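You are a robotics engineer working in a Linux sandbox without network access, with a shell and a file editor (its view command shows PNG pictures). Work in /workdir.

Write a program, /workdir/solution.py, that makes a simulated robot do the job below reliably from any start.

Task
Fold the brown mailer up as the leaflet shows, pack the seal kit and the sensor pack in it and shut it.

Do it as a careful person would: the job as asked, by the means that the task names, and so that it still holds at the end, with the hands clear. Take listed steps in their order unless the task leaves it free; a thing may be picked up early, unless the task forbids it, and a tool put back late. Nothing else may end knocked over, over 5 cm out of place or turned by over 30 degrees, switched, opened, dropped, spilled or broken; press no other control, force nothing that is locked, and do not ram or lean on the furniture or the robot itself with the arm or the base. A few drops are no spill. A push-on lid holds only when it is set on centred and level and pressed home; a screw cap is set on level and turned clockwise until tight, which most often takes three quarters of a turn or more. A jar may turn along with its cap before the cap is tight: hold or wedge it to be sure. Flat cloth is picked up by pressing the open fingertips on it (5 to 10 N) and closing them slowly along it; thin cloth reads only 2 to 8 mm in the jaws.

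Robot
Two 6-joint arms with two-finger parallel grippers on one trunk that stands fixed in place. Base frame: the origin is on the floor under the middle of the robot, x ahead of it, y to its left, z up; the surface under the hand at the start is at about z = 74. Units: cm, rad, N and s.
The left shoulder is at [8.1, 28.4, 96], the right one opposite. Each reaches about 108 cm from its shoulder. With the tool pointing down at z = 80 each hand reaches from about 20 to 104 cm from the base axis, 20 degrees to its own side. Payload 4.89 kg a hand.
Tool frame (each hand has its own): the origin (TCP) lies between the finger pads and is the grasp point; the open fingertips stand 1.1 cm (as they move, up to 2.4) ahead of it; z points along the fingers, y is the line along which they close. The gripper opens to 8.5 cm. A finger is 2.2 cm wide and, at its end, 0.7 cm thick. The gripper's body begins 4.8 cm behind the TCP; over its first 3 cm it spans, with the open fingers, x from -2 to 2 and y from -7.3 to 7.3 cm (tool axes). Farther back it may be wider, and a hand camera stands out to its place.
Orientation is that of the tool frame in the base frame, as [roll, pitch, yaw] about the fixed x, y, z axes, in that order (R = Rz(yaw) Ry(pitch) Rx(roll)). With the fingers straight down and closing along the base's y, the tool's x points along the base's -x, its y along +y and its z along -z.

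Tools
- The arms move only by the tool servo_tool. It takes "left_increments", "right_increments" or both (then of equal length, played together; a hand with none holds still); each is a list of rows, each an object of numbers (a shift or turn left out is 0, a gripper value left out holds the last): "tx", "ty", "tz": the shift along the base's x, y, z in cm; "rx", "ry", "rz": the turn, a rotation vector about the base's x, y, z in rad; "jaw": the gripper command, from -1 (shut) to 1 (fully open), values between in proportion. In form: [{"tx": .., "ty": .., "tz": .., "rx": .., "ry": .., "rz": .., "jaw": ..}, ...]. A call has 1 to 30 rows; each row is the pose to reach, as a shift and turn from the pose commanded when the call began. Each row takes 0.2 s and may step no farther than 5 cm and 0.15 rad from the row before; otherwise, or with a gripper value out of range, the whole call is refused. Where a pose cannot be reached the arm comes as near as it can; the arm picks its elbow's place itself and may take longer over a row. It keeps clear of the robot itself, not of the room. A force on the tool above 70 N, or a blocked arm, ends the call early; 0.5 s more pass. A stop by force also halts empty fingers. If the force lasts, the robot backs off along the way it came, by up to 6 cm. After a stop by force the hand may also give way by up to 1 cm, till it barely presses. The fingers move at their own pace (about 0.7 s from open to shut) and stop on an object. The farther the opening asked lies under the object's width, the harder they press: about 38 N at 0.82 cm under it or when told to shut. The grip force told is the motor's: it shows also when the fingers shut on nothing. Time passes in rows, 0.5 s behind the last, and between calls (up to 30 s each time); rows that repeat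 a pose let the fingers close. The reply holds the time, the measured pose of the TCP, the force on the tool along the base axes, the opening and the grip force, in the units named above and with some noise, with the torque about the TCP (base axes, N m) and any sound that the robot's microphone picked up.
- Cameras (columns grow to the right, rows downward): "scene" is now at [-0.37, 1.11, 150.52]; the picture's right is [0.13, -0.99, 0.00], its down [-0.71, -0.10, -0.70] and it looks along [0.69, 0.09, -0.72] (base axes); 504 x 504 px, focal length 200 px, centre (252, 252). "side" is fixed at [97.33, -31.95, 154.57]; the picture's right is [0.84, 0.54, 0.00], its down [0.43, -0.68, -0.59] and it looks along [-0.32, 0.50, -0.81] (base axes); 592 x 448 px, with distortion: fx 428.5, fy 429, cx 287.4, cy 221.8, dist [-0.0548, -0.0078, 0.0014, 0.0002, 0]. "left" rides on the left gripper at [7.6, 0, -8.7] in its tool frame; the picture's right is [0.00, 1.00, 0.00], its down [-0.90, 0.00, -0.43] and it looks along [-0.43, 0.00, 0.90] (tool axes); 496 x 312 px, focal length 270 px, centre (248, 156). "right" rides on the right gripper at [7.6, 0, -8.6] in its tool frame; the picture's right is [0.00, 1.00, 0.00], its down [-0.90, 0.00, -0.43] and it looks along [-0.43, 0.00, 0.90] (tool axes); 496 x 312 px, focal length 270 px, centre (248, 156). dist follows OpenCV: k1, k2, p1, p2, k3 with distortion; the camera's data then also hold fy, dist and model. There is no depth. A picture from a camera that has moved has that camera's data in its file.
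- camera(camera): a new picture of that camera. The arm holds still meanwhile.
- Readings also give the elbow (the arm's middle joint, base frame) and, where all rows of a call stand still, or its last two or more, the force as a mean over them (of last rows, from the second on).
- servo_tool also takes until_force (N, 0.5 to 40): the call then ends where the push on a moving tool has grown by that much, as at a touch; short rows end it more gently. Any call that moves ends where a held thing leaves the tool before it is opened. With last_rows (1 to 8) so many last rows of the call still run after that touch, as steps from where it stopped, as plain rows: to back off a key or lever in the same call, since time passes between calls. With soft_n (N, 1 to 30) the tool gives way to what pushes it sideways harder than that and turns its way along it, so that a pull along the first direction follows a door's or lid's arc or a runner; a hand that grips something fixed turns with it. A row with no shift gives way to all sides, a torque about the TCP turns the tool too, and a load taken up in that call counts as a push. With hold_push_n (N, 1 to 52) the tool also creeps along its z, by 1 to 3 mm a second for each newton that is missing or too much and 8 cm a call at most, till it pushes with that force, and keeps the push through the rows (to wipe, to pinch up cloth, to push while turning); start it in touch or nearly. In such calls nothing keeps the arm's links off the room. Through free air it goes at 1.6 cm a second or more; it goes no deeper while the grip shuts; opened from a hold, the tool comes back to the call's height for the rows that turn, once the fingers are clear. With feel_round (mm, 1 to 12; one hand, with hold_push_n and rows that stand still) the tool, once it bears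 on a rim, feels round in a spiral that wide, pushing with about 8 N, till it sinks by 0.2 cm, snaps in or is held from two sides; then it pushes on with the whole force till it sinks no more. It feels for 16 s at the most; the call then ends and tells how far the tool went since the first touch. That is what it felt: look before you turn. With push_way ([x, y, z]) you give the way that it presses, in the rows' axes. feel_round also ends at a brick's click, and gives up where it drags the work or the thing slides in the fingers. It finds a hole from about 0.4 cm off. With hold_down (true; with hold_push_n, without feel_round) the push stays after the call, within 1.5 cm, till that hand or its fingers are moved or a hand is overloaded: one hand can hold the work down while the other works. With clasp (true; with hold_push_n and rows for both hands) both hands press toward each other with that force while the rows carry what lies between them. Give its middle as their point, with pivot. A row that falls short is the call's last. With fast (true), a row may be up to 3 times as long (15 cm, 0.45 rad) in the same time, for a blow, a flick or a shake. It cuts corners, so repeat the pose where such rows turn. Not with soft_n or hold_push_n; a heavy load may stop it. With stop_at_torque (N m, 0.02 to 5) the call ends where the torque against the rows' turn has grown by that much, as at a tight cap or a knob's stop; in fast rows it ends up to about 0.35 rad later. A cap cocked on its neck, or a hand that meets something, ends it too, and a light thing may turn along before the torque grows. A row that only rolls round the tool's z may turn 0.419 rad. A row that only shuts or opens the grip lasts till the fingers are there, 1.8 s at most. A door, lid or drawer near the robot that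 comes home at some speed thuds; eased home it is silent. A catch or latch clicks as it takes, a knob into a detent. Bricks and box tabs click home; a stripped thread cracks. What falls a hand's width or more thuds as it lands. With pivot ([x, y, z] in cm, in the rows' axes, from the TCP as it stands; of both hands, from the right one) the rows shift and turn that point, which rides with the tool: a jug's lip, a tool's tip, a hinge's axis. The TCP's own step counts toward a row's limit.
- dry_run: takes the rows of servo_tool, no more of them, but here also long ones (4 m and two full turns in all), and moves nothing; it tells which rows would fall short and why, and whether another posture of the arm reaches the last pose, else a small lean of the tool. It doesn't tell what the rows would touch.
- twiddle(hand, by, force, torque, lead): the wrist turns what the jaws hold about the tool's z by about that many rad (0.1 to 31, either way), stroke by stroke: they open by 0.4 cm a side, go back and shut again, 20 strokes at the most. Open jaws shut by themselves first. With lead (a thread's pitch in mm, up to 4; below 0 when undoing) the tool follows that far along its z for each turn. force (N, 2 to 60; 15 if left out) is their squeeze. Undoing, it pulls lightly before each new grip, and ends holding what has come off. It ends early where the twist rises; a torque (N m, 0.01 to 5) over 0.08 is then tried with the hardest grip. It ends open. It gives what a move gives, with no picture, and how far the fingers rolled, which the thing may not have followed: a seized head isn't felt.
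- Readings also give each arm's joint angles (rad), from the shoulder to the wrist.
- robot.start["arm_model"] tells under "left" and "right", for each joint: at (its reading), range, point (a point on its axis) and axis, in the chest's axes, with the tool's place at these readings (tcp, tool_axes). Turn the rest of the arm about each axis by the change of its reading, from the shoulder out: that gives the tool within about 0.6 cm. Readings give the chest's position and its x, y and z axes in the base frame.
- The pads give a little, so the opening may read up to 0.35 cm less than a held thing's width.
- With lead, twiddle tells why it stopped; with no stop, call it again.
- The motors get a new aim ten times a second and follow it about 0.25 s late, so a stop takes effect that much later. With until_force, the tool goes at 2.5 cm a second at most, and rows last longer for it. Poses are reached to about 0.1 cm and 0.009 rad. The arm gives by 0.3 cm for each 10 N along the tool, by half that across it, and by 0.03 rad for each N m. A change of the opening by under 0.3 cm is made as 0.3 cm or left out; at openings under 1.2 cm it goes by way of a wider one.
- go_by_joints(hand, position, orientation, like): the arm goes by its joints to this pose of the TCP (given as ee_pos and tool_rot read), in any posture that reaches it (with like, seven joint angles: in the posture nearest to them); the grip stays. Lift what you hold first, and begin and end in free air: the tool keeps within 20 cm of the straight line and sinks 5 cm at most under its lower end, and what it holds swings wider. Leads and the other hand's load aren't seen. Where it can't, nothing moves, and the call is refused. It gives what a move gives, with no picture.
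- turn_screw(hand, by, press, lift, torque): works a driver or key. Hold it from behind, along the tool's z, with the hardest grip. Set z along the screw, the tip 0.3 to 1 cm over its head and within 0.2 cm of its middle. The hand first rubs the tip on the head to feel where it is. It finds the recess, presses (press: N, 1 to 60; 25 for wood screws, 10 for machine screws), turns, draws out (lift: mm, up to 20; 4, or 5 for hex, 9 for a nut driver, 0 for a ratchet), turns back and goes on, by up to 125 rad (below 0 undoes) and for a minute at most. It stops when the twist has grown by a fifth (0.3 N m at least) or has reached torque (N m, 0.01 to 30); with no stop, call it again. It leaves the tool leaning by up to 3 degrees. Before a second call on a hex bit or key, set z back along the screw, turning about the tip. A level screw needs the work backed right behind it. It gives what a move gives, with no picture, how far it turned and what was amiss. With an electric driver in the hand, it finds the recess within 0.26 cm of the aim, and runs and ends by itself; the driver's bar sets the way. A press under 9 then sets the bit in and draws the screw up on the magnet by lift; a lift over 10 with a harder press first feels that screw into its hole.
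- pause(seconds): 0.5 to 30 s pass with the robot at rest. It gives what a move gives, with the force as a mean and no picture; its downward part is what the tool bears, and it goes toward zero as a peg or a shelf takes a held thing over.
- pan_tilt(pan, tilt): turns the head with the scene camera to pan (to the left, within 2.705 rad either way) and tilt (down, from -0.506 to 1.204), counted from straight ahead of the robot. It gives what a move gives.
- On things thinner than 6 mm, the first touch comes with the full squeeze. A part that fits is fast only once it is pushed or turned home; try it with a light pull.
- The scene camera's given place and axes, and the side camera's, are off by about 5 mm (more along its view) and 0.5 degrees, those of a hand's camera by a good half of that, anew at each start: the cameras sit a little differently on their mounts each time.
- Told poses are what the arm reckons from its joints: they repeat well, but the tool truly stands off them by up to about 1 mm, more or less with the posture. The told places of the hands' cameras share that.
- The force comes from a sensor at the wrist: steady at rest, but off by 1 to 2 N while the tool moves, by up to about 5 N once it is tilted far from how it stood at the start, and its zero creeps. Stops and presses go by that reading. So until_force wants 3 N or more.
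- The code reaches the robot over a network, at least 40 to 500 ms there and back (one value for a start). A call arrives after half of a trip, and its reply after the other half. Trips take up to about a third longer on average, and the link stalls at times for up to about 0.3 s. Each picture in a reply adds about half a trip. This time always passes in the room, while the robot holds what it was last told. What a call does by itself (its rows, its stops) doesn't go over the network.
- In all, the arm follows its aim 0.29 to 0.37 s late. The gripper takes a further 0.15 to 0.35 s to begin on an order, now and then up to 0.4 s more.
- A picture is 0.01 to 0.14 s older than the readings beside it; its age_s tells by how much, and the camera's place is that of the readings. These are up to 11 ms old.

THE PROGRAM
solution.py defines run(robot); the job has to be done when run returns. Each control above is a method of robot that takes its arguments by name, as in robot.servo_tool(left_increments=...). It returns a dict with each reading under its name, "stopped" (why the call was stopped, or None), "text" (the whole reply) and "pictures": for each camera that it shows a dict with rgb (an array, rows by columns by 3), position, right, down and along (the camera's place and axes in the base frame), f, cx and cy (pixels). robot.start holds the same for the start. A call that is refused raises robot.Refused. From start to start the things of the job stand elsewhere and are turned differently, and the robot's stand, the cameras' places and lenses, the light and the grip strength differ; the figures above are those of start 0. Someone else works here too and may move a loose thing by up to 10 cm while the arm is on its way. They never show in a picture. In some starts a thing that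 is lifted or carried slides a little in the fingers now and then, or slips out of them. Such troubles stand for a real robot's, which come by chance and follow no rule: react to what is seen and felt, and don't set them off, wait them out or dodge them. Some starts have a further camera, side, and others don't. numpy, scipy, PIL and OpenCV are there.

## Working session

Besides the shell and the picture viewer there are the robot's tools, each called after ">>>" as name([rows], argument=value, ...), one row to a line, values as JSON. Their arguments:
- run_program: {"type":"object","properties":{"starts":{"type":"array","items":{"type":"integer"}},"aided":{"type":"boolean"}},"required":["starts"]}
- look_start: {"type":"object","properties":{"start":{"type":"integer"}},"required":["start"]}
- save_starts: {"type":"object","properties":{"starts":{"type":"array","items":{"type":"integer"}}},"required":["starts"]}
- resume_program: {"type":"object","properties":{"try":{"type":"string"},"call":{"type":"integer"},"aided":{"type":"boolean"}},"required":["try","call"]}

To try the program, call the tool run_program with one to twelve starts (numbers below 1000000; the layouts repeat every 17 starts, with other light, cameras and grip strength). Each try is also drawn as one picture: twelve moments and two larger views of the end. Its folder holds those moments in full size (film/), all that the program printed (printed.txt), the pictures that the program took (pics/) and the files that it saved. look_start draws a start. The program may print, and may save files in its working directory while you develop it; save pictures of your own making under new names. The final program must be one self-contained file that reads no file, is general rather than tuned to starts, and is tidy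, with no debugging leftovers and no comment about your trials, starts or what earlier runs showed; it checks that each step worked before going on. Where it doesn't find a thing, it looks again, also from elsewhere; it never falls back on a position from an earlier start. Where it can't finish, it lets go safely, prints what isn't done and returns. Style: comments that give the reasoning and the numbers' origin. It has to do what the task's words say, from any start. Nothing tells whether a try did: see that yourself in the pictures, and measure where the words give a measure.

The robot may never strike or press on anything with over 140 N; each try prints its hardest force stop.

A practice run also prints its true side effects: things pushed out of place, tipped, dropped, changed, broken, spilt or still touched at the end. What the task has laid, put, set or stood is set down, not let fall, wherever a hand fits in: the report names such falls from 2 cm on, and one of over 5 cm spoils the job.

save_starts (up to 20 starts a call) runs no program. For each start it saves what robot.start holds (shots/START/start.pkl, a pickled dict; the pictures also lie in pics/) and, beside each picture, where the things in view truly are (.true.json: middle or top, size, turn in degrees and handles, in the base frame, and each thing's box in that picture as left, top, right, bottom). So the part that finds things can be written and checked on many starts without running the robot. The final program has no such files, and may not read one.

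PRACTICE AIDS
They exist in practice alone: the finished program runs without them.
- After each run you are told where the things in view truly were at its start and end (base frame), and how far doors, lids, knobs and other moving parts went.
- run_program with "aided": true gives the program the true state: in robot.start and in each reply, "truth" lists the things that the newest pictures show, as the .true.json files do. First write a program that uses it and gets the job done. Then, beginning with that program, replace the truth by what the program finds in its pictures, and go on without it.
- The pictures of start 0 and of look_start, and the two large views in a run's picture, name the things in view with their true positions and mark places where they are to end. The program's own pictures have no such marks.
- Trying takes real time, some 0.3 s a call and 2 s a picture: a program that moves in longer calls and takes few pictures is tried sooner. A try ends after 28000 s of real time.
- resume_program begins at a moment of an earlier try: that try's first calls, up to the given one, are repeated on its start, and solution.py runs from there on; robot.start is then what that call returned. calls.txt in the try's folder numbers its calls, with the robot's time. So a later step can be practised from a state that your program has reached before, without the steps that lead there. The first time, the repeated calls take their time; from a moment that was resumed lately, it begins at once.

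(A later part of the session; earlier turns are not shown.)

```bash
cd /workdir && cat /tmp/g1.txt && echo ------- && cat /tmp/g2.txt && wc -l src/*.py && cat gauge.py
```

```text
('back', 0) 4 err 0.0 0.0 0.0 margin 1.46 1.52
('back', 80) 12 err -1.2 0.2 2.1 margin 0.74 1.4
('back', 90) 14 err -1.4 0.6 1.9 margin 0.54 1.8
('back ear', -10) 10 err -0.8 1.2 3.2 margin 0.79 1.5
('back ear', 0) 10 err -1.2 0.8 1.0 margin 0.95 1.49
('back ear', 90) 8 err -1.7 -1.2 1.3 margin 0.47 0.67
('fit back', 75) 1 err 0.26 0.26 0.26 margin 0.0 0.0
('fit back', 80) 7 err 0.12 0.55 1.01 margin 0.0 0.0
('fit back', 85) 4 err 0.76 1.41 1.74 margin 0.0 0.0
('fit back', 90) 14 err -0.65 1.04 1.6 margin 0.0 0.0
('fit front', 80) 4 err -3.38 -2.51 -1.92 margin 0.0 0.0
('fit front', 85) 12 err -7.26 -1.42 -0.08 margin 0.0 0.0
('fit front', 90) 14 err -1.36 1.52 2.59 margin 0.0 0.0
('flap', 0) 8 err -3.3 -1.3 -1.3 margin 3.23 3.51
('flap', 90) 2 err -2.0 -2.0 -2.0 margin 0.06 0.11
('front', 80) 7 err -7.0 -3.9 -2.9 margin 0.22 0.95
('front', 90) 23 err -7.9 -3.4 2.6 margin 0.18 0.37
('front ear', -10) 20 err -2.7 0.8 5.3 margin 0.46 0.94
('front ear', 90) 8 err -90.7 -0.65 1.3 margin 0.05 0.28
('lid', 0) 8 err -0.9 0.0 1.5 margin 2.2 2.31
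('lid', 90) 2 err -1.5 -1.5 -1.5 margin 0.52 0.53
('outer', 0) 12 err -0.3 -0.05 3.8 margin 0.84 1.05
('outer', 50) 1 err -7.3 -7.3 -7.3 margin 0.37 0.37
('outer', 90) 23 err -1.5 0.5 2.5 margin 0.69 0.84
('pose', 0) 30 err 0.01 0.1 0.25 margin 0.0 0.0
('share', 0) 30 err 0.76 0.96 1.0 margin 0.0 0.0
('wing', 0) 10 err -3.4 -1.75 0.4 margin 2.01 2.14
('wing', 10) 4 err -3.7 -3.4 -3.2 margin 1.87 1.95
('wing', 90) 1 err 3.4 3.4 3.4 margin 0.82 0.82
('wing', 100) 1 err 2.1 2.1 2.1 margin 0.87 0.87
-------
('back', 0) 4 err 0.0 0.0 0.0 margin 1.41 1.43
('back', 80) 11 err -0.8 0.6 1.8 margin 0.84 1.42
('back', 90) 14 err -1.4 0.65 2.0 margin 0.13 1.8
('back ear', -10) 15 err -1.0 1.5 3.0 margin 0.94 1.47
('back ear', 0) 5 err -1.2 0.8 0.8 margin 1.01 1.61
('back ear', 90) 8 err -1.8 -0.25 0.3 margin 0.66 0.75
('fit back', 75) 2 err 0.01 0.27 0.53 margin 0.0 0.0
('fit back', 80) 6 err 0.47 0.55 1.08 margin 0.0 0.0
('fit back', 85) 5 err 0.81 1.6 1.7 margin 0.0 0.0
('fit back', 90) 12 err -0.29 0.78 1.54 margin 0.0 0.0
('fit front', 80) 4 err -2.79 -2.49 -1.94 margin 0.0 0.0
('fit front', 85) 13 err -7.53 -1.75 0.64 margin 0.0 0.0
('fit front', 90) 12 err -13.57 0.54 2.59 margin 0.0 0.0
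('flap', 0) 8 err -3.3 -3.3 -1.3 margin 3.17 3.48
('flap', 50) 1 err 35.1 35.1 35.1 margin 0.51 0.51
('flap', 90) 1 err -2.0 -2.0 -2.0 margin 0.18 0.18
('front', 80) 4 err -3.7 -3.15 -2.3 margin 0.88 1.0
('front', 90) 25 err -14.6 -3.4 2.5 margin 0.16 0.36
('front ear', -10) 20 err -2.9 0.85 4.5 margin 0.48 0.88
('front ear', 90) 8 err -92.5 -0.3 0.9 margin 0.04 0.28
('lid', 0) 8 err -0.4 0.45 1.5 margin 2.26 2.37
('lid', 50) 1 err -0.8 -0.8 -0.8 margin 0.52 0.52
('lid', 90) 1 err -1.5 -1.5 -1.5 margin 0.47 0.47
('outer', 0) 12 err -0.5 0.85 2.0 margin 0.87 1.04
('outer', 40) 1 err -3.6 -3.6 -3.6 margin 0.38 0.38
('outer', 90) 23 err -1.5 0.5 0.5 margin 0.08 0.85
('pose', 0) 30 err 0.03 0.1 0.22 margin 0.0 0.0
('share', 0) 30 err 0.81 0.96 1.0 margin 0.0 0.0
('wing', 0) 8 err -2.0 0.0 1.2 margin 1.99 2.12
('wing', 10) 6 err -3.2 -3.2 -1.8 margin 1.82 1.98
('wing', 90) 1 err -2.3 -2.3 -2.3 margin 0.74 0.74
('wing', 100) 1 err 0.9 0.9 0.9 margin 0.74 0.74
  209 src/a_motion.py
   55 src/b_mailer.py
  229 src/c_vision.py
  111 src/d_eyes.py
   92 src/dev.py
  349 src/e_fold.py
  134 src/f_pack.py
  110 src/g_job.py
 1289 total
from kv import *
import time,sys
sim.DIMS=lambda *a:None
W=float(sys.argv[1]); BASE=float(sys.argv[2])
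def gauge(views, box, angles, name, lo, hi):
    def state(deg): return {**angles, name: deg}
    moving = np.abs(edges_in_room(box, state(0)) - edges_in_room(box, state(60))).max(axis=1) > 0.8
    def score(deg):
        points, ahead = (edges_in_room(box, state(deg), along)[moving] for along in (0, 0.1))
        total = 0.0
        for view in views:
            pixels = view.project(points)
            way = view.project(ahead) - pixels
            normal = way[:, ::-1] * (1, -1) / np.maximum(np.linalg.norm(way, axis=1, keepdims=True), 1e-6)
            pair = pixels[:, None] + vec(-1.2, 1.2)[:, None] * normal[:, None]
            step = sum(np.abs(np.diff(sample(image, pair))[:, 0]) for image in (view.loglight, view.warmth))
            total += sample(view.seen, pair).min(axis=1) @ (np.tanh(step / 0.25) - BASE)
            total += W*np.sum(view.cardm * silhouette(view, box, state(deg)))
        return total/moving.sum()
    degs=np.arange(lo,hi+1,2.0)
    return degs,np.array([score(d) for d in degs])
RANGE={'front':(0,120),'back':(0,120),'ear':(-20,130),'outer':(0,95),'wing':(-20,130),'flap':(-10,110),'lid':(-20,100)}
def looks(run):
    K=kept(run); out=[]
    for i,k in enumerate(K):
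        if k['camera']=='left' and i+1<len(K) and K[i+1]['camera']=='right' and K[i+1]['n']==k['n']+1 and k['box'] and abs(k['hands']['left'][1][2,2]+np.cos(np.radians(22)))<.02 and abs(k['hands']['right'][1][2,2]+np.cos(np.radians(22)))<.02: out.append((k,K[i+1]))
    return out
if __name__=='__main__':
  res={}
  for run in sys.argv[3:]:
    for ks in looks(run):
        k=ks[-1]
        if not k['folds']: continue
        vs=[mkview(q) for q in ks]
        for v in vs: v.loglight=np.log(v.light+10); v.cardm=v.card()
        T=tangles(k); folds=dict(k['folds']); box=Frame(*k['box'])
        for it in range(2):
            for n in ('front','back'):
                if folds.get(n): d,sc=gauge(vs,box,folds,n,*RANGE[n]); folds[n]=d[sc.argmax()]
            box,folds,sh=fit(vs,box,folds,[n for n in folds if folds[n]])
        e=tbox(k).local(box.origin); res.setdefault(('share',0),[]).append((sh,0,0)); res.setdefault(('pose',0),[]).append((np.hypot(*e[:2]),0,0))
        for n in('front','back'):
            if folds.get(n) and n in T: res.setdefault(('fit '+n,round(T[n]/5)*5),[]).append((folds[n]-T[n],0,0))
        for n in PANELS:
            key=n.split()[-1]
            if key not in RANGE or n not in T: continue
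            if key=='ear' and (k['folds'].get(n.split()[0]+' outer') or not k['folds'].get('back')): continue
            if key=='wing' and (k['folds'].get('lid') or not k['folds'].get('right inner')): continue
            if key in('lid','flap') and not k['folds'].get('right inner'): continue
            if key=='outer' and not k['folds'].get('right back ear'): continue
            d,sc=gauge(vs,box,folds,n,*RANGE[key]); b=sc.argmax(); other=sc[np.abs(d-d[b])>14].max()
            res.setdefault((' '.join(n.split()[-2:]) if key=='ear' else key,round(T[n]/10)*10),[]).append((d[b]-T[n],sc[b]-other,k['n']))
  for k,v in sorted(res.items()):
    v=np.array(v); print(k,len(v),'err',v[:,0].min().round(2),np.median(v[:,0]).round(2),v[:,0].max().round(2),'margin',v[:,1].min().round(2),np.median(v[:,1]).round(2))
```

```bash
cd /workdir && cat src/a_motion.py src/b_mailer.py
```

```text
import cv2
import numpy as np
from scipy.spatial.transform import Rotation

HANDS = ("left", "right")
X, Y, Z = np.eye(3)
TABLE = 74.0        # the top's height, as given
CARD = 0.28         # the board's thickness
PAD_HALF = 1.1      # half a finger's width
PAD_THICK = 0.7     # a finger's thickness at its end


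class Trouble(Exception):
    """A step failed in a way that another attempt will not cure."""


def vec(*v):
    return np.array(v, float)


def unit(v):
    v = np.asarray(v, float)
    return v / np.linalg.norm(v)


def rot(axis, deg):
    return Rotation.from_rotvec(unit(axis) * np.radians(deg)).as_matrix()


def rotvec(R):
    return Rotation.from_matrix(R).as_rotvec()


def wrap(deg):
    return (deg + 180.0) % 360.0 - 180.0


def heading(deg):
    return vec(np.cos(np.radians(deg)), np.sin(np.radians(deg)), 0)


def tool(camera, lean=X, deg=0.0):
    """Fingers down with the hand camera toward `camera`, then the wrist leant toward `lean`."""
    x = unit(camera)
    return rot(np.cross(Z, lean), deg) @ np.column_stack([x, np.cross(-Z, x), -Z])


def tip_ahead(gap):
    """How far the fingertips stand ahead of the TCP: they swing on links as they close."""
    return float(np.interp(gap, [0, 2.1, 4.3, 6.4, 8.5], [2.4, 2.37, 2.15, 1.75, 1.1]))


def bulk(R, way, depth):
    """How far the last `depth` cm of the shut fingers stand out along `way` from their tip's middle."""
    x, y, z = np.asarray(way, float) @ R
    sections = (PAD_HALF, PAD_THICK, 0.0), (1.3, 1.25, 0.6), (1.3, 1.25 + 0.43 * (depth - 0.6), depth)
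    return max(abs(x) * a + abs(y) * b - z * c for a, b, c in sections)


def split_turn(R):
    """An orientation as a lean (rotation vector) after a spin (deg) from 'camera toward the robot'."""
    axis = np.cross(-Z, R[:, 2])
    lean = axis / max(np.linalg.norm(axis), 1e-9) * np.arccos(np.clip(-R[2, 2], -1, 1))
    x = Rotation.from_rotvec(-lean).apply(R[:, 0])
    return lean, np.degrees(np.arctan2(-x[1], -x[0]))


def join_turn(lean, spin):
    return Rotation.from_rotvec(lean).as_matrix() @ tool(-heading(spin))


class Frame:
    """A frame lying on the table. It turns fingertip poses into TCP poses (position, axes, gap)."""

    def __init__(self, x=0.0, y=0.0, yaw=0.0):
        self.origin, self.yaw, self.R = vec(x, y, TABLE), yaw, rot(Z, yaw)

    def world(self, p):
        return self.origin + np.asarray(p, float) @ self.R.T

    def local(self, p):
        return (np.asarray(p, float) - self.origin) @ self.R

    def pose(self, p, R, gap=0.0, at=(0.0, 0.0)):
        """The pose that puts the point `at` (tool x, y) of the fingertips' end plane on p."""
        return self.world(p - R @ vec(*at, tip_ahead(gap))), self.R @ R, gap


class Arms:
    """Both arms, commanded by absolute poses."""

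    def __init__(self, robot):
        self.robot = robot
        self.reply = robot.start
        self.aim = {h: (*self.measured(h), self.gap(h)) for h in HANDS}
        self.clicked = False

    def measured(self, hand):
        return (np.array(self.reply[hand + "_ee_pos"], float),
                Rotation.from_euler("xyz", self.reply[hand + "_tool_rot"]).as_matrix())

    def gap(self, hand):
        return float(np.clip(self.reply[hand + "_finger_gap"], 0, 8.5))

    def force(self, hand):
        return np.array(self.reply.get(hand + "_mean force", self.reply[hand + "_contact_force"]), float)

    def tip(self, hand, at=(0.0, 0.0)):
        p, R = self.measured(hand)
        return p + R @ vec(*at, tip_ahead(self.gap(hand)))

    def rows(self, hand, poses, step, turn):
        """Poses joined by straight lines, in rows of at most `step` cm and `turn` rad."""
        p0, R0, gap0 = self.aim[hand]
        out = []
        for p, R, gap in poses:
            w = rotvec(R @ R0.T)
            n = int(max(1, np.ceil(np.linalg.norm(p - p0) / step), np.ceil(np.linalg.norm(w) / turn)))
            for f in np.arange(1, n + 1) / n:
                out.append((p0 + f * (p - p0), Rotation.from_rotvec(f * w).as_matrix() @ R0, gap))
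            p0, R0, gap0 = p, R, gap
        return out

    def increments(self, hand, rows):
        p0, R0, _ = self.aim[hand]
        keys = ("tx", "ty", "tz", "rx", "ry", "rz", "jaw")
        return [dict(zip(keys, map(float, [*(p - p0), *rotvec(R @ R0.T), np.clip(gap / 4.25 - 1, -1, 1)])))
                for p, R, gap in rows]

    def move(self, hand, *poses, step=4.0, turn=0.12, **options):
        return self.move_both({hand: poses}, step, turn, **options)

    def move_both(self, paths, step=4.0, turn=0.12, **options):
        """Runs the paths. Returns None, 'touch' (until_force was met), 'short' or 'stopped'."""
        todo = {h: self.rows(h, poses, step, turn) for h, poses in paths.items()}
        for _ in range(60):
            n = min(30, max(len(rows) for rows in todo.values()))
            now = {h: (rows + rows[-1:] * n)[:n] for h, rows in todo.items()}
            self.reply = self.robot.servo_tool(
                **{h + "_increments": self.increments(h, rows) for h, rows in now.items()}, **options)
            why = self.reply["stopped"] or ""
            self.clicked |= "click" in str(self.reply.get("heard", ""))
            short = any("out of reach" in key for key in self.reply)
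            exact = not (why or short or "hold_push_n" in options)
            for h, rows in now.items():
                self.aim[h] = rows[-1] if exact else (*self.measured(h), rows[-1][2])
            if "held thing" in why:
                # Card that lay against both fingers counts as held, so its leaving ends a call.
                n = int(why.split("row ")[1].split()[0].strip(":,")) - 1
                todo = {h: self.rows(h, rows[n:] or rows[-1:], step, turn) for h, rows in todo.items()}
                continue
            if why:
                return "touch" if "as much as was asked" in why else "stopped"
            if short:
                return "short"
            if all(len(rows) <= n for rows in todo.values()):
                return None
            todo = {h: rows[n:] or rows[-1:] for h, rows in todo.items()}
        return "stopped"

    def shifted(self, hand, by, gap=None):
        p, R, now = self.aim[hand]
        return p + by, R, now if gap is None else gap

    def stay(self, hand, rows=3, gap=None, **options):
        return self.move(hand, *[self.shifted(hand, 0, gap)] * rows, **options)

    def wait(self, seconds):
        self.reply = self.robot.pause(seconds=seconds)

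    def route(self, hand, goal, height):
        """Up to `height`, across, and down. The spin never passes the last joint's end stop."""
        (p0, R0, gap0), (p1, R1, gap1) = self.aim[hand], goal
        a, b = vec(*p0[:2], max(p0[2], height)), vec(*p1[:2], max(p1[2], height))
        (lean0, spin0), (lean1, spin1) = split_turn(R0), split_turn(R1)
        n = int(1 + (abs(spin1 - spin0) + np.degrees(np.linalg.norm(lean1 - lean0))) // 20)
        across = [(a + f * (b - a), join_turn(lean0 + f * (lean1 - lean0), spin0 + f * (spin1 - spin0)), gap1)
                  for f in np.arange(1, n + 1) / n]
        return [(a, R0, gap0)] + across + [goal]

    def travel(self, hand, goal, height=TABLE + 14):
        if self.move(hand, *self.route(hand, goal, height), goal):
            raise Trouble(f"the {hand} hand could not get to its place")
        if np.linalg.norm(self.measured(hand)[0] - goal[0]) > 0.2:
            self.settle(hand)
            self.move(hand, goal, goal)

    def settle(self, hand):
        """In free air, takes the measured pose as the commanded one: a press leaves them apart."""
        self.stay(hand, 2)
        self.aim[hand] = *self.measured(hand), self.aim[hand][2]

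    def travel_both(self, goals, height):
        self.move_both({h: self.route(h, goal, height) + [goal] * 2 for h, goal in goals.items()})

    def touch(self, hand, way, force=3.0, step=0.1):
        """Creeps along `way` (cm, base axes) till it touches; tells whether it did."""
        return self.move(hand, self.shifted(hand, way), step=step, until_force=force) == "touch"

    def press(self, hand, force, keep=True):
        """From just above the card, presses down on it and, with keep, goes on pressing."""
        if not self.touch(hand, -2.0 * Z, 4.0, 0.15):
            raise Trouble("there was nothing to press on")
        self.stay(hand, 5, hold_push_n=force, push_way=[0, 0, -1], hold_down=keep)

    def release(self, hand, way=Z):
        """Ends a press. The aim lies up to 1.5 cm deeper than the hand, so it backs off by more."""
        self.move(hand, self.shifted(hand, 3.0 * unit(way)), step=0.6)
        self.settle(hand)


# The blank, in the mailer's frame: x along its length, y toward the lid, origin mid-base. The
# sizes were measured on it in hand camera pictures; hinges lie at half the board's thickness.
HALF_X, HALF_Y, WALL = 8.8, 5.25, 5.45
LID, FLAP, EAR = 10.2, 4.85, 4.85
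EAR_X, WING_X = 8.5, 7.7            # hinges of the ears and of the lid's wings
OUTER, RIM, INNER = 5.5, 0.73, 5.22  # a rolled side: outer wall, wall top and inner wall
TOP = OUTER + CARD                   # height of a rolled side
SIDES = {"left": -1, "right": 1}


def blank():
    """Panels as name: (parent, a point of the hinge, the way away from it, flat outline)."""
    def mirrored(half):
        return half + [(-x, y) for x, y in half[::-1]]

    def strip(x0, x1, y):
        return [(x0, -y), (x1, -y), (x1, y), (x0, y)]
    top = HALF_Y + WALL
    notch = [(1.1 * np.cos(a), -top + 1.1 * np.sin(a)) for a in np.radians([0, 30, 60, 85])]
    panels = {
        "base": (None, (0, 0), X, strip(-HALF_X, HALF_X, HALF_Y)),
        "front": ("base", (0, -HALF_Y), -Y, mirrored([(EAR_X, -HALF_Y), (EAR_X, -top)] + notch)),
        "back": ("base", (0, HALF_Y), Y, mirrored([(EAR_X, HALF_Y), (EAR_X, top)])),
        "lid": ("back", (0, top), Y, mirrored([(WING_X, top), (WING_X, top + LID)])),
        "flap": ("lid", (0, top + LID), Y, mirrored([(7.2, 20.9), (7.2, 24.0), (6.7, 25.25), (5.5, 25.75)])),
    }
    rim, inner, end = HALF_X + OUTER, HALF_X + OUTER + RIM, HALF_X + OUTER + RIM + INNER
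    ear = [(EAR_X, 5.6), (EAR_X + EAR, 5.6), (EAR_X + EAR, 8.95), (10.8, 10.4), (EAR_X, 10.5)]
    tabbed = [(inner, 4.9), (end, 4.6), (end, 3.6), (end + 0.3, 3.4), (end + 0.3, 2.0), (end, 1.8)]
    wing = [(WING_X, 11.0), (9.3, 11.5), (10, 12), (11, 13.2), (12.25, 15), (12.25, 18.5), (WING_X, 20.2)]
    for side, s in SIDES.items():
        for name, parent, hinge, outline in (
                ("front ear", "front", EAR_X, [(x, -y) for x, y in ear]),
                ("back ear", "back", EAR_X, ear),
                ("wing", "lid", WING_X, wing),
                ("outer", "base", HALF_X, strip(HALF_X, rim, 5.4)),
                ("rim", side + " outer", rim, strip(rim, inner, 4.9)),
                ("inner", side + " rim", inner, tabbed + [(x, -y) for x, y in tabbed[::-1]])):
            panels[f"{side} {name}"] = (parent, (s * hinge, 0), s * X, [(s * x, y) for x, y in outline])
    return panels


PANELS = blank()


def fold(angles):
    """Each panel's (R, t), which takes its flat points to their place at these angles (deg)."""
    placed = {}
    for name, (parent, hinge, out, _) in PANELS.items():
        R0, t0 = placed.get(parent, (np.eye(3), np.zeros(3)))
        pivot, R = vec(*hinge, CARD / 2), rot(np.cross(out, Z), angles.get(name, 0.0))
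        placed[name] = R0 @ R, t0 + R0 @ (pivot - R @ pivot)
    return placed
```

```bash
cd /workdir && cat src/c_vision.py src/d_eyes.py
```

```text
# "Warmth" is log(red / blue) over that of the grey top. In bright and dim light of any cast it is
# 0.4 to 0.7 on card, over 1.3 on the orange pack and under -0.9 on the blue kit.
CARD_WARMTH = 0.24
ITEMS = {"seal kit": dict(size=vec(7.2, 5.0), label=vec(5.1, 3.9), warmth=-0.6),
         "sensor pack": dict(size=vec(8.0, 4.4), label=vec(5.85, 3.3), warmth=1.05)}
ITEM_HEIGHT = 1.6
PER_CM = 2      # pixels to the cm in plans of the top
PLAN_X, PLAN_Y = np.meshgrid(np.arange(25, 115, 1 / PER_CM), np.arange(-65, 65, 1 / PER_CM))


class View:
    """One picture: where points fall in it, and what its pixels are made of."""

    def __init__(self, picture, mount, cast=None):
        self.told = np.array(picture["position"], float)
        self.axes = np.column_stack([picture[k] for k in ("right", "down", "along")])
        self.f, self.centre = picture["f"], vec(picture["cx"], picture["cy"]) - 0.5
        self.mount = mount      # how the camera truly sits: shift (cm) and turn (deg) in its own axes
        rgb = cv2.GaussianBlur(picture["rgb"].astype(np.float32), (0, 0), 0.6)
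        self.light = rgb.mean(axis=2)
        warmth = np.log((rgb[..., 0] + 8) / (rgb[..., 2] + 8))
        if cast is None:
            lit = warmth[self.light > 45]
            cast = np.median(lit[np.abs(lit - np.percentile(lit, 35)) < 0.12])
        self.cast, self.warmth = cast, warmth - np.float32(cast)
        self.seen = np.ones(warmth.shape, np.uint8)

    def camera(self):
        return self.told + self.axes @ self.mount[:3], self.axes @ Rotation.from_rotvec(self.mount[3:6], True).as_matrix()

    def project(self, points):
        position, axes = self.camera()
        q = (points - position) @ axes
        return self.centre + self.f * q[..., :2] / np.maximum(q[..., 2:], 1.0)

    def onto(self, pixels, point, normal=Z):
        """Where the rays through these pixels meet a plane."""
        position, axes = self.camera()
        rays = np.c_[(pixels - self.centre) / self.f, np.ones(len(pixels))] @ axes.T
        return position + rays * ((point - position) @ normal / (rays @ normal))[:, None]

    def hide_gripper(self, p, R, gap, own):
        """Leaves out a gripper, with a margin for the camera's mount. Of its own it sees the fingers."""
        tip = tip_ahead(gap) + 0.7
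        finger = (gap / 2 - 0.4, tip), (gap / 2 + 1.6, tip), (gap / 2 + 4.5, -4), (0, -4), (7.5, -4 if own else -8)
        parts = [[(x, s * y, z) for y, z in finger for x in (-1.7, 1.7)] for s in (-1, 1)]
        if not own:
            parts.append([(x, y, z) for x in (-5, 5) for y in (-5, 5) for z in (-5, -28)] + [(10.5, 0, -7), (10.5, 0, -13)])
        for part in parts:
            pixels = np.clip(self.project(p + np.array(part) @ R.T), -4000, 4000)
            cv2.fillConvexPoly(self.seen, cv2.convexHull(pixels.astype(np.int32)), 0)

    def card(self):
        """1 on card, -1 on anything else, 0 where the fingers are in the way."""
        return np.where(self.warmth > CARD_WARMTH, 1, -1).astype(np.float32) * self.seen

    def plan(self, image):
        """An image of this view as it lies on the top: rows run along y, columns along x."""
        return sample(image, self.project(np.dstack([PLAN_X, PLAN_Y, np.full_like(PLAN_X, TABLE)])))


def sample(image, pixels):
    return cv2.remap(image.astype(np.float32), pixels.astype(np.float32), None, cv2.INTER_LINEAR)


def table_edge(view):
    """The x of the top's front edge. Its black band is the darkest thin line across the view."""
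    xs = PLAN_X[0]
    light = np.median(view.plan(view.light)[np.abs(PLAN_Y[:, 0]) < 40], axis=0)
    near = np.arange(4 * PER_CM, np.searchsorted(xs, 80))
    band = near[np.argmin(light[near] / np.minimum(light[near - 3 * PER_CM], light[near + 3 * PER_CM]))]
    rise = light[band:band + 3 * PER_CM + 1]
    return float(xs[band + np.argmax(rise > (rise[0] + rise[-1]) / 2)])


def prisms(box, angles):
    """Each panel's outline in the room, as (lower face, upper face)."""
    placed = fold(angles)
    return [box.world(np.array([[(*p, z) for p in PANELS[name][3]] for z in (0, CARD)]) @ R.T + t)
            for name, (R, t) in placed.items()]


def paint(shape, faces):
    """The silhouette of prisms given in pixels."""
    mask = np.zeros(shape, np.uint8)
    for pair in faces:
        lower, upper = np.round(np.clip(pair, -4000, 8000) * 16).astype(np.int32)
        for polygon in [lower, upper, *np.stack([lower, upper, np.roll(upper, 1, 0), np.roll(lower, 1, 0)], 1)]:
            cv2.fillPoly(mask, [polygon], 1, shift=4)
    return mask


def silhouette(view, box, angles, scale=1):
    return paint([n * scale for n in view.seen.shape], [(view.project(p) + 0.5) * scale - 0.5 for p in prisms(box, angles)])


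def search(view, angles, near):
    """The mailer's rough place: its silhouette is tried on the plan at every place and turn."""
    card, size, best = view.plan(view.card()), 40 * PER_CM, (0.0, None)
    card = cv2.copyMakeBorder(card, *[size] * 4, cv2.BORDER_CONSTANT, value=0)
    for yaw in range(-180, 180, 5):
        box = Frame(*near[:2], yaw)
        flat = [view.onto(view.project(p).reshape(-1, 2), box.origin)[:, :2].reshape(2, -1, 2) for p in prisms(box, angles)]
        inside = paint((2 * size + 1,) * 2, [(p - near[:2]) * PER_CM + size for p in flat]).astype(np.float32)
        # Card in a band round the silhouette counts against it, or a wooden top would match too.
        shape = 2 * inside - cv2.dilate(inside, np.ones((5 * PER_CM + 1,) * 2))
        _, score, _, (column, row) = cv2.minMaxLoc(cv2.matchTemplate(card, shape, cv2.TM_CCORR))
        if score / np.abs(shape).sum() > best[0]:
            best = score / np.abs(shape).sum(), Frame(PLAN_X[row, column], PLAN_Y[row, column], yaw)
    return best


def edge_points(spacing=0.6):
    """Points round both faces of every panel: their panel, flat place and the way along the edge."""
    points = []
    for i, (*_, outline) in enumerate(PANELS.values()):
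        for a, b in zip(np.array(outline), np.roll(outline, -1, 0)):
            n = int(np.linalg.norm(b - a) / spacing)
            points += [(i, *(a + (k + 0.5) / n * (b - a)), z, *unit(b - a), 0) for k in range(n) for z in (0, CARD)]
    points = np.array(points)
    return points[:, 0].astype(int), points[:, 1:4], points[:, 4:]


EDGE_PANEL, EDGE_POINT, EDGE_WAY = edge_points()


def edges_in_room(box, angles, along=0.0):
    R, t = (np.array(a)[EDGE_PANEL] for a in zip(*fold(angles).values()))
    return box.world(np.einsum("nij,nj->ni", R, EDGE_POINT + along * EDGE_WAY) + t)


def match_edges(view, box, angles, reach):
    """The model's points that lie on its silhouette, their normals, and how far along these the
    card's outline is in the picture (nan where there is none within `reach` pixels)."""
    fine = 4
    mask = silhouette(view, box, angles, fine)
    pixels = view.project(edges_in_room(box, angles))
    way = view.project(edges_in_room(box, angles, 0.1)) - pixels
    normal = way[:, ::-1] * (1, -1) / np.maximum(np.linalg.norm(way, axis=1, keepdims=True), 1e-6)

    def covered(offset):
        at = np.round((pixels + offset * normal + 0.5) * fine - 0.5).astype(int)
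        return mask[np.clip(at[:, 1], 0, mask.shape[0] - 1), np.clip(at[:, 0], 0, mask.shape[1] - 1)].astype(int)
    outward = (covered(-0.5) & covered(-2.5)) - (covered(0.5) | covered(2.5)) == 1
    inward = (covered(0.5) & covered(2.5)) - (covered(-0.5) | covered(-2.5)) == 1
    normal[inward] *= -1
    steps = np.arange(-reach, reach + 0.1, 0.5)
    lines = pixels[:, None] + steps[:, None] * normal[:, None]
    keep = np.flatnonzero((outward | inward) & (sample(view.seen, lines).min(axis=1) > 0.99))
    if not len(keep):
        return keep, normal[keep], pixels[keep], np.zeros(0)
    over = sample(view.warmth, lines[keep]) - CARD_WARMTH
    crossing = (over[:, :-1] > 0) & (over[:, 1:] <= 0)
    at = np.where(crossing, steps[:-1] + 0.5 * over[:, :-1] / np.maximum(over[:, :-1] - over[:, 1:], 1e-6), np.inf)
    offset = at[np.arange(len(keep)), np.abs(at).argmin(axis=1)]
    return keep, normal[keep], pixels[keep], np.where(np.isfinite(offset), offset, np.nan)


def fit(views, box, angles, free=(), mounts=()):
    """Fits the mailer's place, the `free` hinges and the cameras' `mounts` to the card's outline.

    Returns the place, the angles and the share of the model's outline that the pictures confirm.
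    """
    def unpack(x):
        for mount, values in zip(mounts, x[3 + len(free):].reshape(-1, 7)):
            mount[:] = values
        return Frame(*x[:3]), {**angles, **dict(zip(free, x[3:]))}

    x = np.concatenate([[*box.origin[:2], box.yaw], [angles.get(name, 0.0) for name in free], *mounts])
    prior = np.concatenate([x[:3 + len(free)], np.zeros(7 * len(mounts))])
    # The mounts are told to be off by about 3 mm and 0.3 degrees; blur moves an outline by 0.5 pixel.
    spread = np.concatenate([[50, 50, 90], np.full(len(free), 4.0), *[[0.3] * 6 + [0.5]] * len(mounts)])
    for reach in (16, 10, 6, 4, 3, 3):
        matches = [match_edges(view, *unpack(x), reach) for view in views]

        def residuals(x):
            points = edges_in_room(*unpack(x))
            return np.concatenate([
                (((view.project(points[keep]) - pixels) * normal).sum(axis=1) + view.mount[6] - offset)[~np.isnan(offset)]
                for view, (keep, normal, pixels, offset) in zip(views, matches)])
        r = residuals(x)
        J = np.column_stack([(residuals(x + 1e-3 * d) - r) / 1e-3 for d in np.eye(len(x))])
        step = np.zeros(len(x))
        for _ in range(4):
            weighted = J.T / (1 + ((r + J @ step) / (reach / 4)) ** 2)
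            step = -np.linalg.solve(weighted @ J + np.diag(spread ** -2.0), weighted @ r + (x - prior) / spread ** 2)
        x = x + step
    total = sum(len(keep) for keep, *_ in matches)
    return *unpack(x), float(np.sum(np.abs(residuals(x)) < 2.0) / max(total, 60))


def find_item(view, name, height):
    """An item whose upper face is at this height: (middle of that face, yaw of its length, whether
    all of it was seen), or None."""
    item, found = ITEMS[name], []
    colour = view.warmth / item["warmth"]

    def shapes(level, holes):
        mask = cv2.morphologyEx((colour > level).astype(np.uint8), cv2.MORPH_CLOSE, np.ones((3, 3)))
        contours, links = cv2.findContours(mask, cv2.RETR_CCOMP, cv2.CHAIN_APPROX_SIMPLE)
        for contour, link in zip(contours, links[0] if contours else ()):
            hull = cv2.convexHull(contour)
            if (link[3] >= 0) == holes and cv2.contourArea(hull) > 60:
                flat = view.onto(hull[:, 0].astype(float), height * Z)[:, :2].astype(np.float32)
                middle, sides, deg = cv2.minAreaRect(flat)
                if 35 < middle[0] < 110 and abs(middle[1]) < 62:
                    filled = cv2.contourArea(flat) > 0.85 * sides[0] * sides[1]
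                    yield vec(*middle, height), deg + 90 * (sides[1] > sides[0]), np.sort(sides)[::-1], filled

    def colour_of_ends(middle, yaw):
        """The colour between the label and each of the item's ends."""
        end = (item["size"][0] + item["label"][0]) / 4
        points = [[middle + s * end * heading(yaw) + v * heading(yaw + 90) for v in (-1, 0, 1)] for s in (-1, 1)]
        return np.median(sample(colour, view.project(np.array(points))), axis=1).min()

    # The white label is a hole in the item's colour on the middle of its upper face.
    for middle, yaw, size, filled in shapes(0.6, holes=True):
        misfit = np.abs(size / item["label"] - 1).max()
        if filled and misfit < 0.2 and colour_of_ends(middle, yaw) > 1:
            found.append((misfit, middle, yaw, True))
            DIMS(name, size)
    # Half hidden or upside down, it is still a patch of colour, which its sides make a little larger.
    for middle, yaw, size, filled in shapes(1.1, holes=False):
        misfit = np.abs(size - item["size"] - 0.4).max()
        if misfit < 2.0:
            found.append((1 + misfit, middle, yaw, filled and misfit < 0.7))
    return min(found, key=lambda f: f[0])[1:] if found else None


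CAMERA = vec(7.6, 0, -8.7)              # a hand camera's place in its tool's frame
SIGHT = vec(-0.326, 0, 0.945)           # a line of sight of it that passes well above the fingers
HIGH = TABLE + 24                       # the hands clear the upright lid and flap (20.7 cm) here


class Eyes:
    """Keeps track of the mailer's place and folds, and finds the items."""

    def __init__(self, arms):
        self.arms = arms
        self.mounts = {camera: np.zeros(7) for camera in ("scene", *HANDS)}
        self.casts = {}
        self.calibrated = False
        self.edge = None        # x of the top's front edge
        self.box = None         # the mailer's frame
        self.folds = {}         # the angles that its hinges should have by now
        self.views = []         # the pictures in which it was last seen

    def picture(self, camera):
        arms = self.arms
        picture = arms.robot.camera(camera=camera)["pictures"][camera]
        # A camera's first picture is a wide one, in which the grey top prevails and gives the cast.
        view = View(picture, self.mounts[camera], self.casts.get(camera))
        self.casts[camera] = view.cast
        for hand in HANDS:
            view.hide_gripper(*arms.measured(hand), arms.gap(hand), hand == camera)
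        KEEP(camera, picture, view)
        return view

    def withdraw(self, *hands):
        """Takes hands out to their sides, from where they overlook their halves of the top."""
        self.arms.travel_both({h: (vec(self.edge + 5 if self.edge else 55, -SIDES[h] * 36, TABLE + 32), tool(-X), 8.5)
                               for h in hands}, HIGH)

    def outlook(self, hand, azimuth=118, lean=22, distance=46):
        """The pose from which a hand's camera sees the mailer, obliquely from the hand's own side."""
        middle = np.vstack([faces[0] for faces in prisms(self.box, self.folds)]).mean(axis=0)
        out = heading(-SIDES[hand] * azimuth)
        R = tool(out, out, lean)
        return middle - R @ (distance * SIGHT + CAMERA), R, 8.5

    def find_mailer(self):
        """Searches the whole top with the head's camera."""
        self.withdraw(*HANDS)
        for pan, tilt in ((0.0, 0.85), (0.3, 0.7), (-0.3, 1.0)):
            self.arms.reply = self.arms.robot.pan_tilt(pan=pan, tilt=tilt)
            view = self.picture("scene")
            self.edge = self.edge or table_edge(view)
            score, box = search(view, self.folds, (self.box or Frame(self.edge + 18)).origin)
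            LOG(f"search {score:.2f} edge {self.edge:.1f}")
            if score > 0.55:
                self.box = fit([view], box, self.folds)[0]
                return
        raise Trouble("the mailer is not to be seen")

    def look(self, *hands):
        """Measures the mailer's place with these hands' cameras (both if none is named)."""
        for azimuth in (118, 145, 100):
            self.arms.travel_both({h: self.outlook(h, azimuth) for h in hands or HANDS}, HIGH)
            self.views = [self.picture(h) for h in hands or HANDS]
            box, angles, share = fit(self.views, self.box, self.folds, [n for n in self.folds if self.folds[n]],
                                     () if self.calibrated else [self.mounts[h] for h in HANDS])
            SEEN(box, angles, share, self)
            if share > 0.55:
                self.box = box
                return
            if not hands:
                self.find_mailer()
        raise Trouble("the mailer does not look as it should")

    def calibrate(self):
        """Finds how the hand cameras sit on their mounts, from views of the flat blank.

        An error of a mount turns with the hand while the blank stays, so the views differ in spin.
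        """
        views = list(self.views)
        for hand in HANDS:
            s = -SIDES[hand]
            for azimuth, height in ((80, 17), (255, 19)):
                place = self.box.origin + vec(-5, 3 + s * (8 if azimuth < 180 else 13), height)
                self.arms.travel_both({hand: (place, tool(heading(s * azimuth)), 8.5)}, TABLE + 15)
                views.append(self.picture(hand))
            self.arms.travel_both({hand: self.outlook(hand)}, TABLE + 15)
        self.box, _, share = fit(views, self.box, {}, mounts=[self.mounts[h] for h in HANDS])
        SEEN(self.box, {}, share, self)
        self.calibrated = True
        print(np.round([self.mounts[h] for h in HANDS], 2))

    def survey(self, names):
        """Rough places (middle, yaw) of items that lie on the top; it looks from several places."""
        found = {}
        self.withdraw(*HANDS)
        for ahead, aside in ((None, None), (14, 22), (2, 46), (22, 38), (2, 16)):
            if ahead:
                self.arms.travel_both({h: (vec(min(self.edge + ahead, 78), -SIDES[h] * aside, TABLE + 28), tool(-X), 8.5)
                                       for h in HANDS}, HIGH)
            for view in map(self.picture, HANDS):
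                for name in names:
                    sight = find_item(view, name, TABLE + ITEM_HEIGHT)
                    if sight and not (name in found and found[name][2]):
                        found[name] = sight
            if all(name in found and found[name][2] for name in names):
                break
        if ahead:
            self.withdraw(*HANDS)
        for name in names:
            if name not in found:
                raise Trouble(f"the {name} is not to be seen")
        return {name: sight[:2] for name, sight in found.items()}
```

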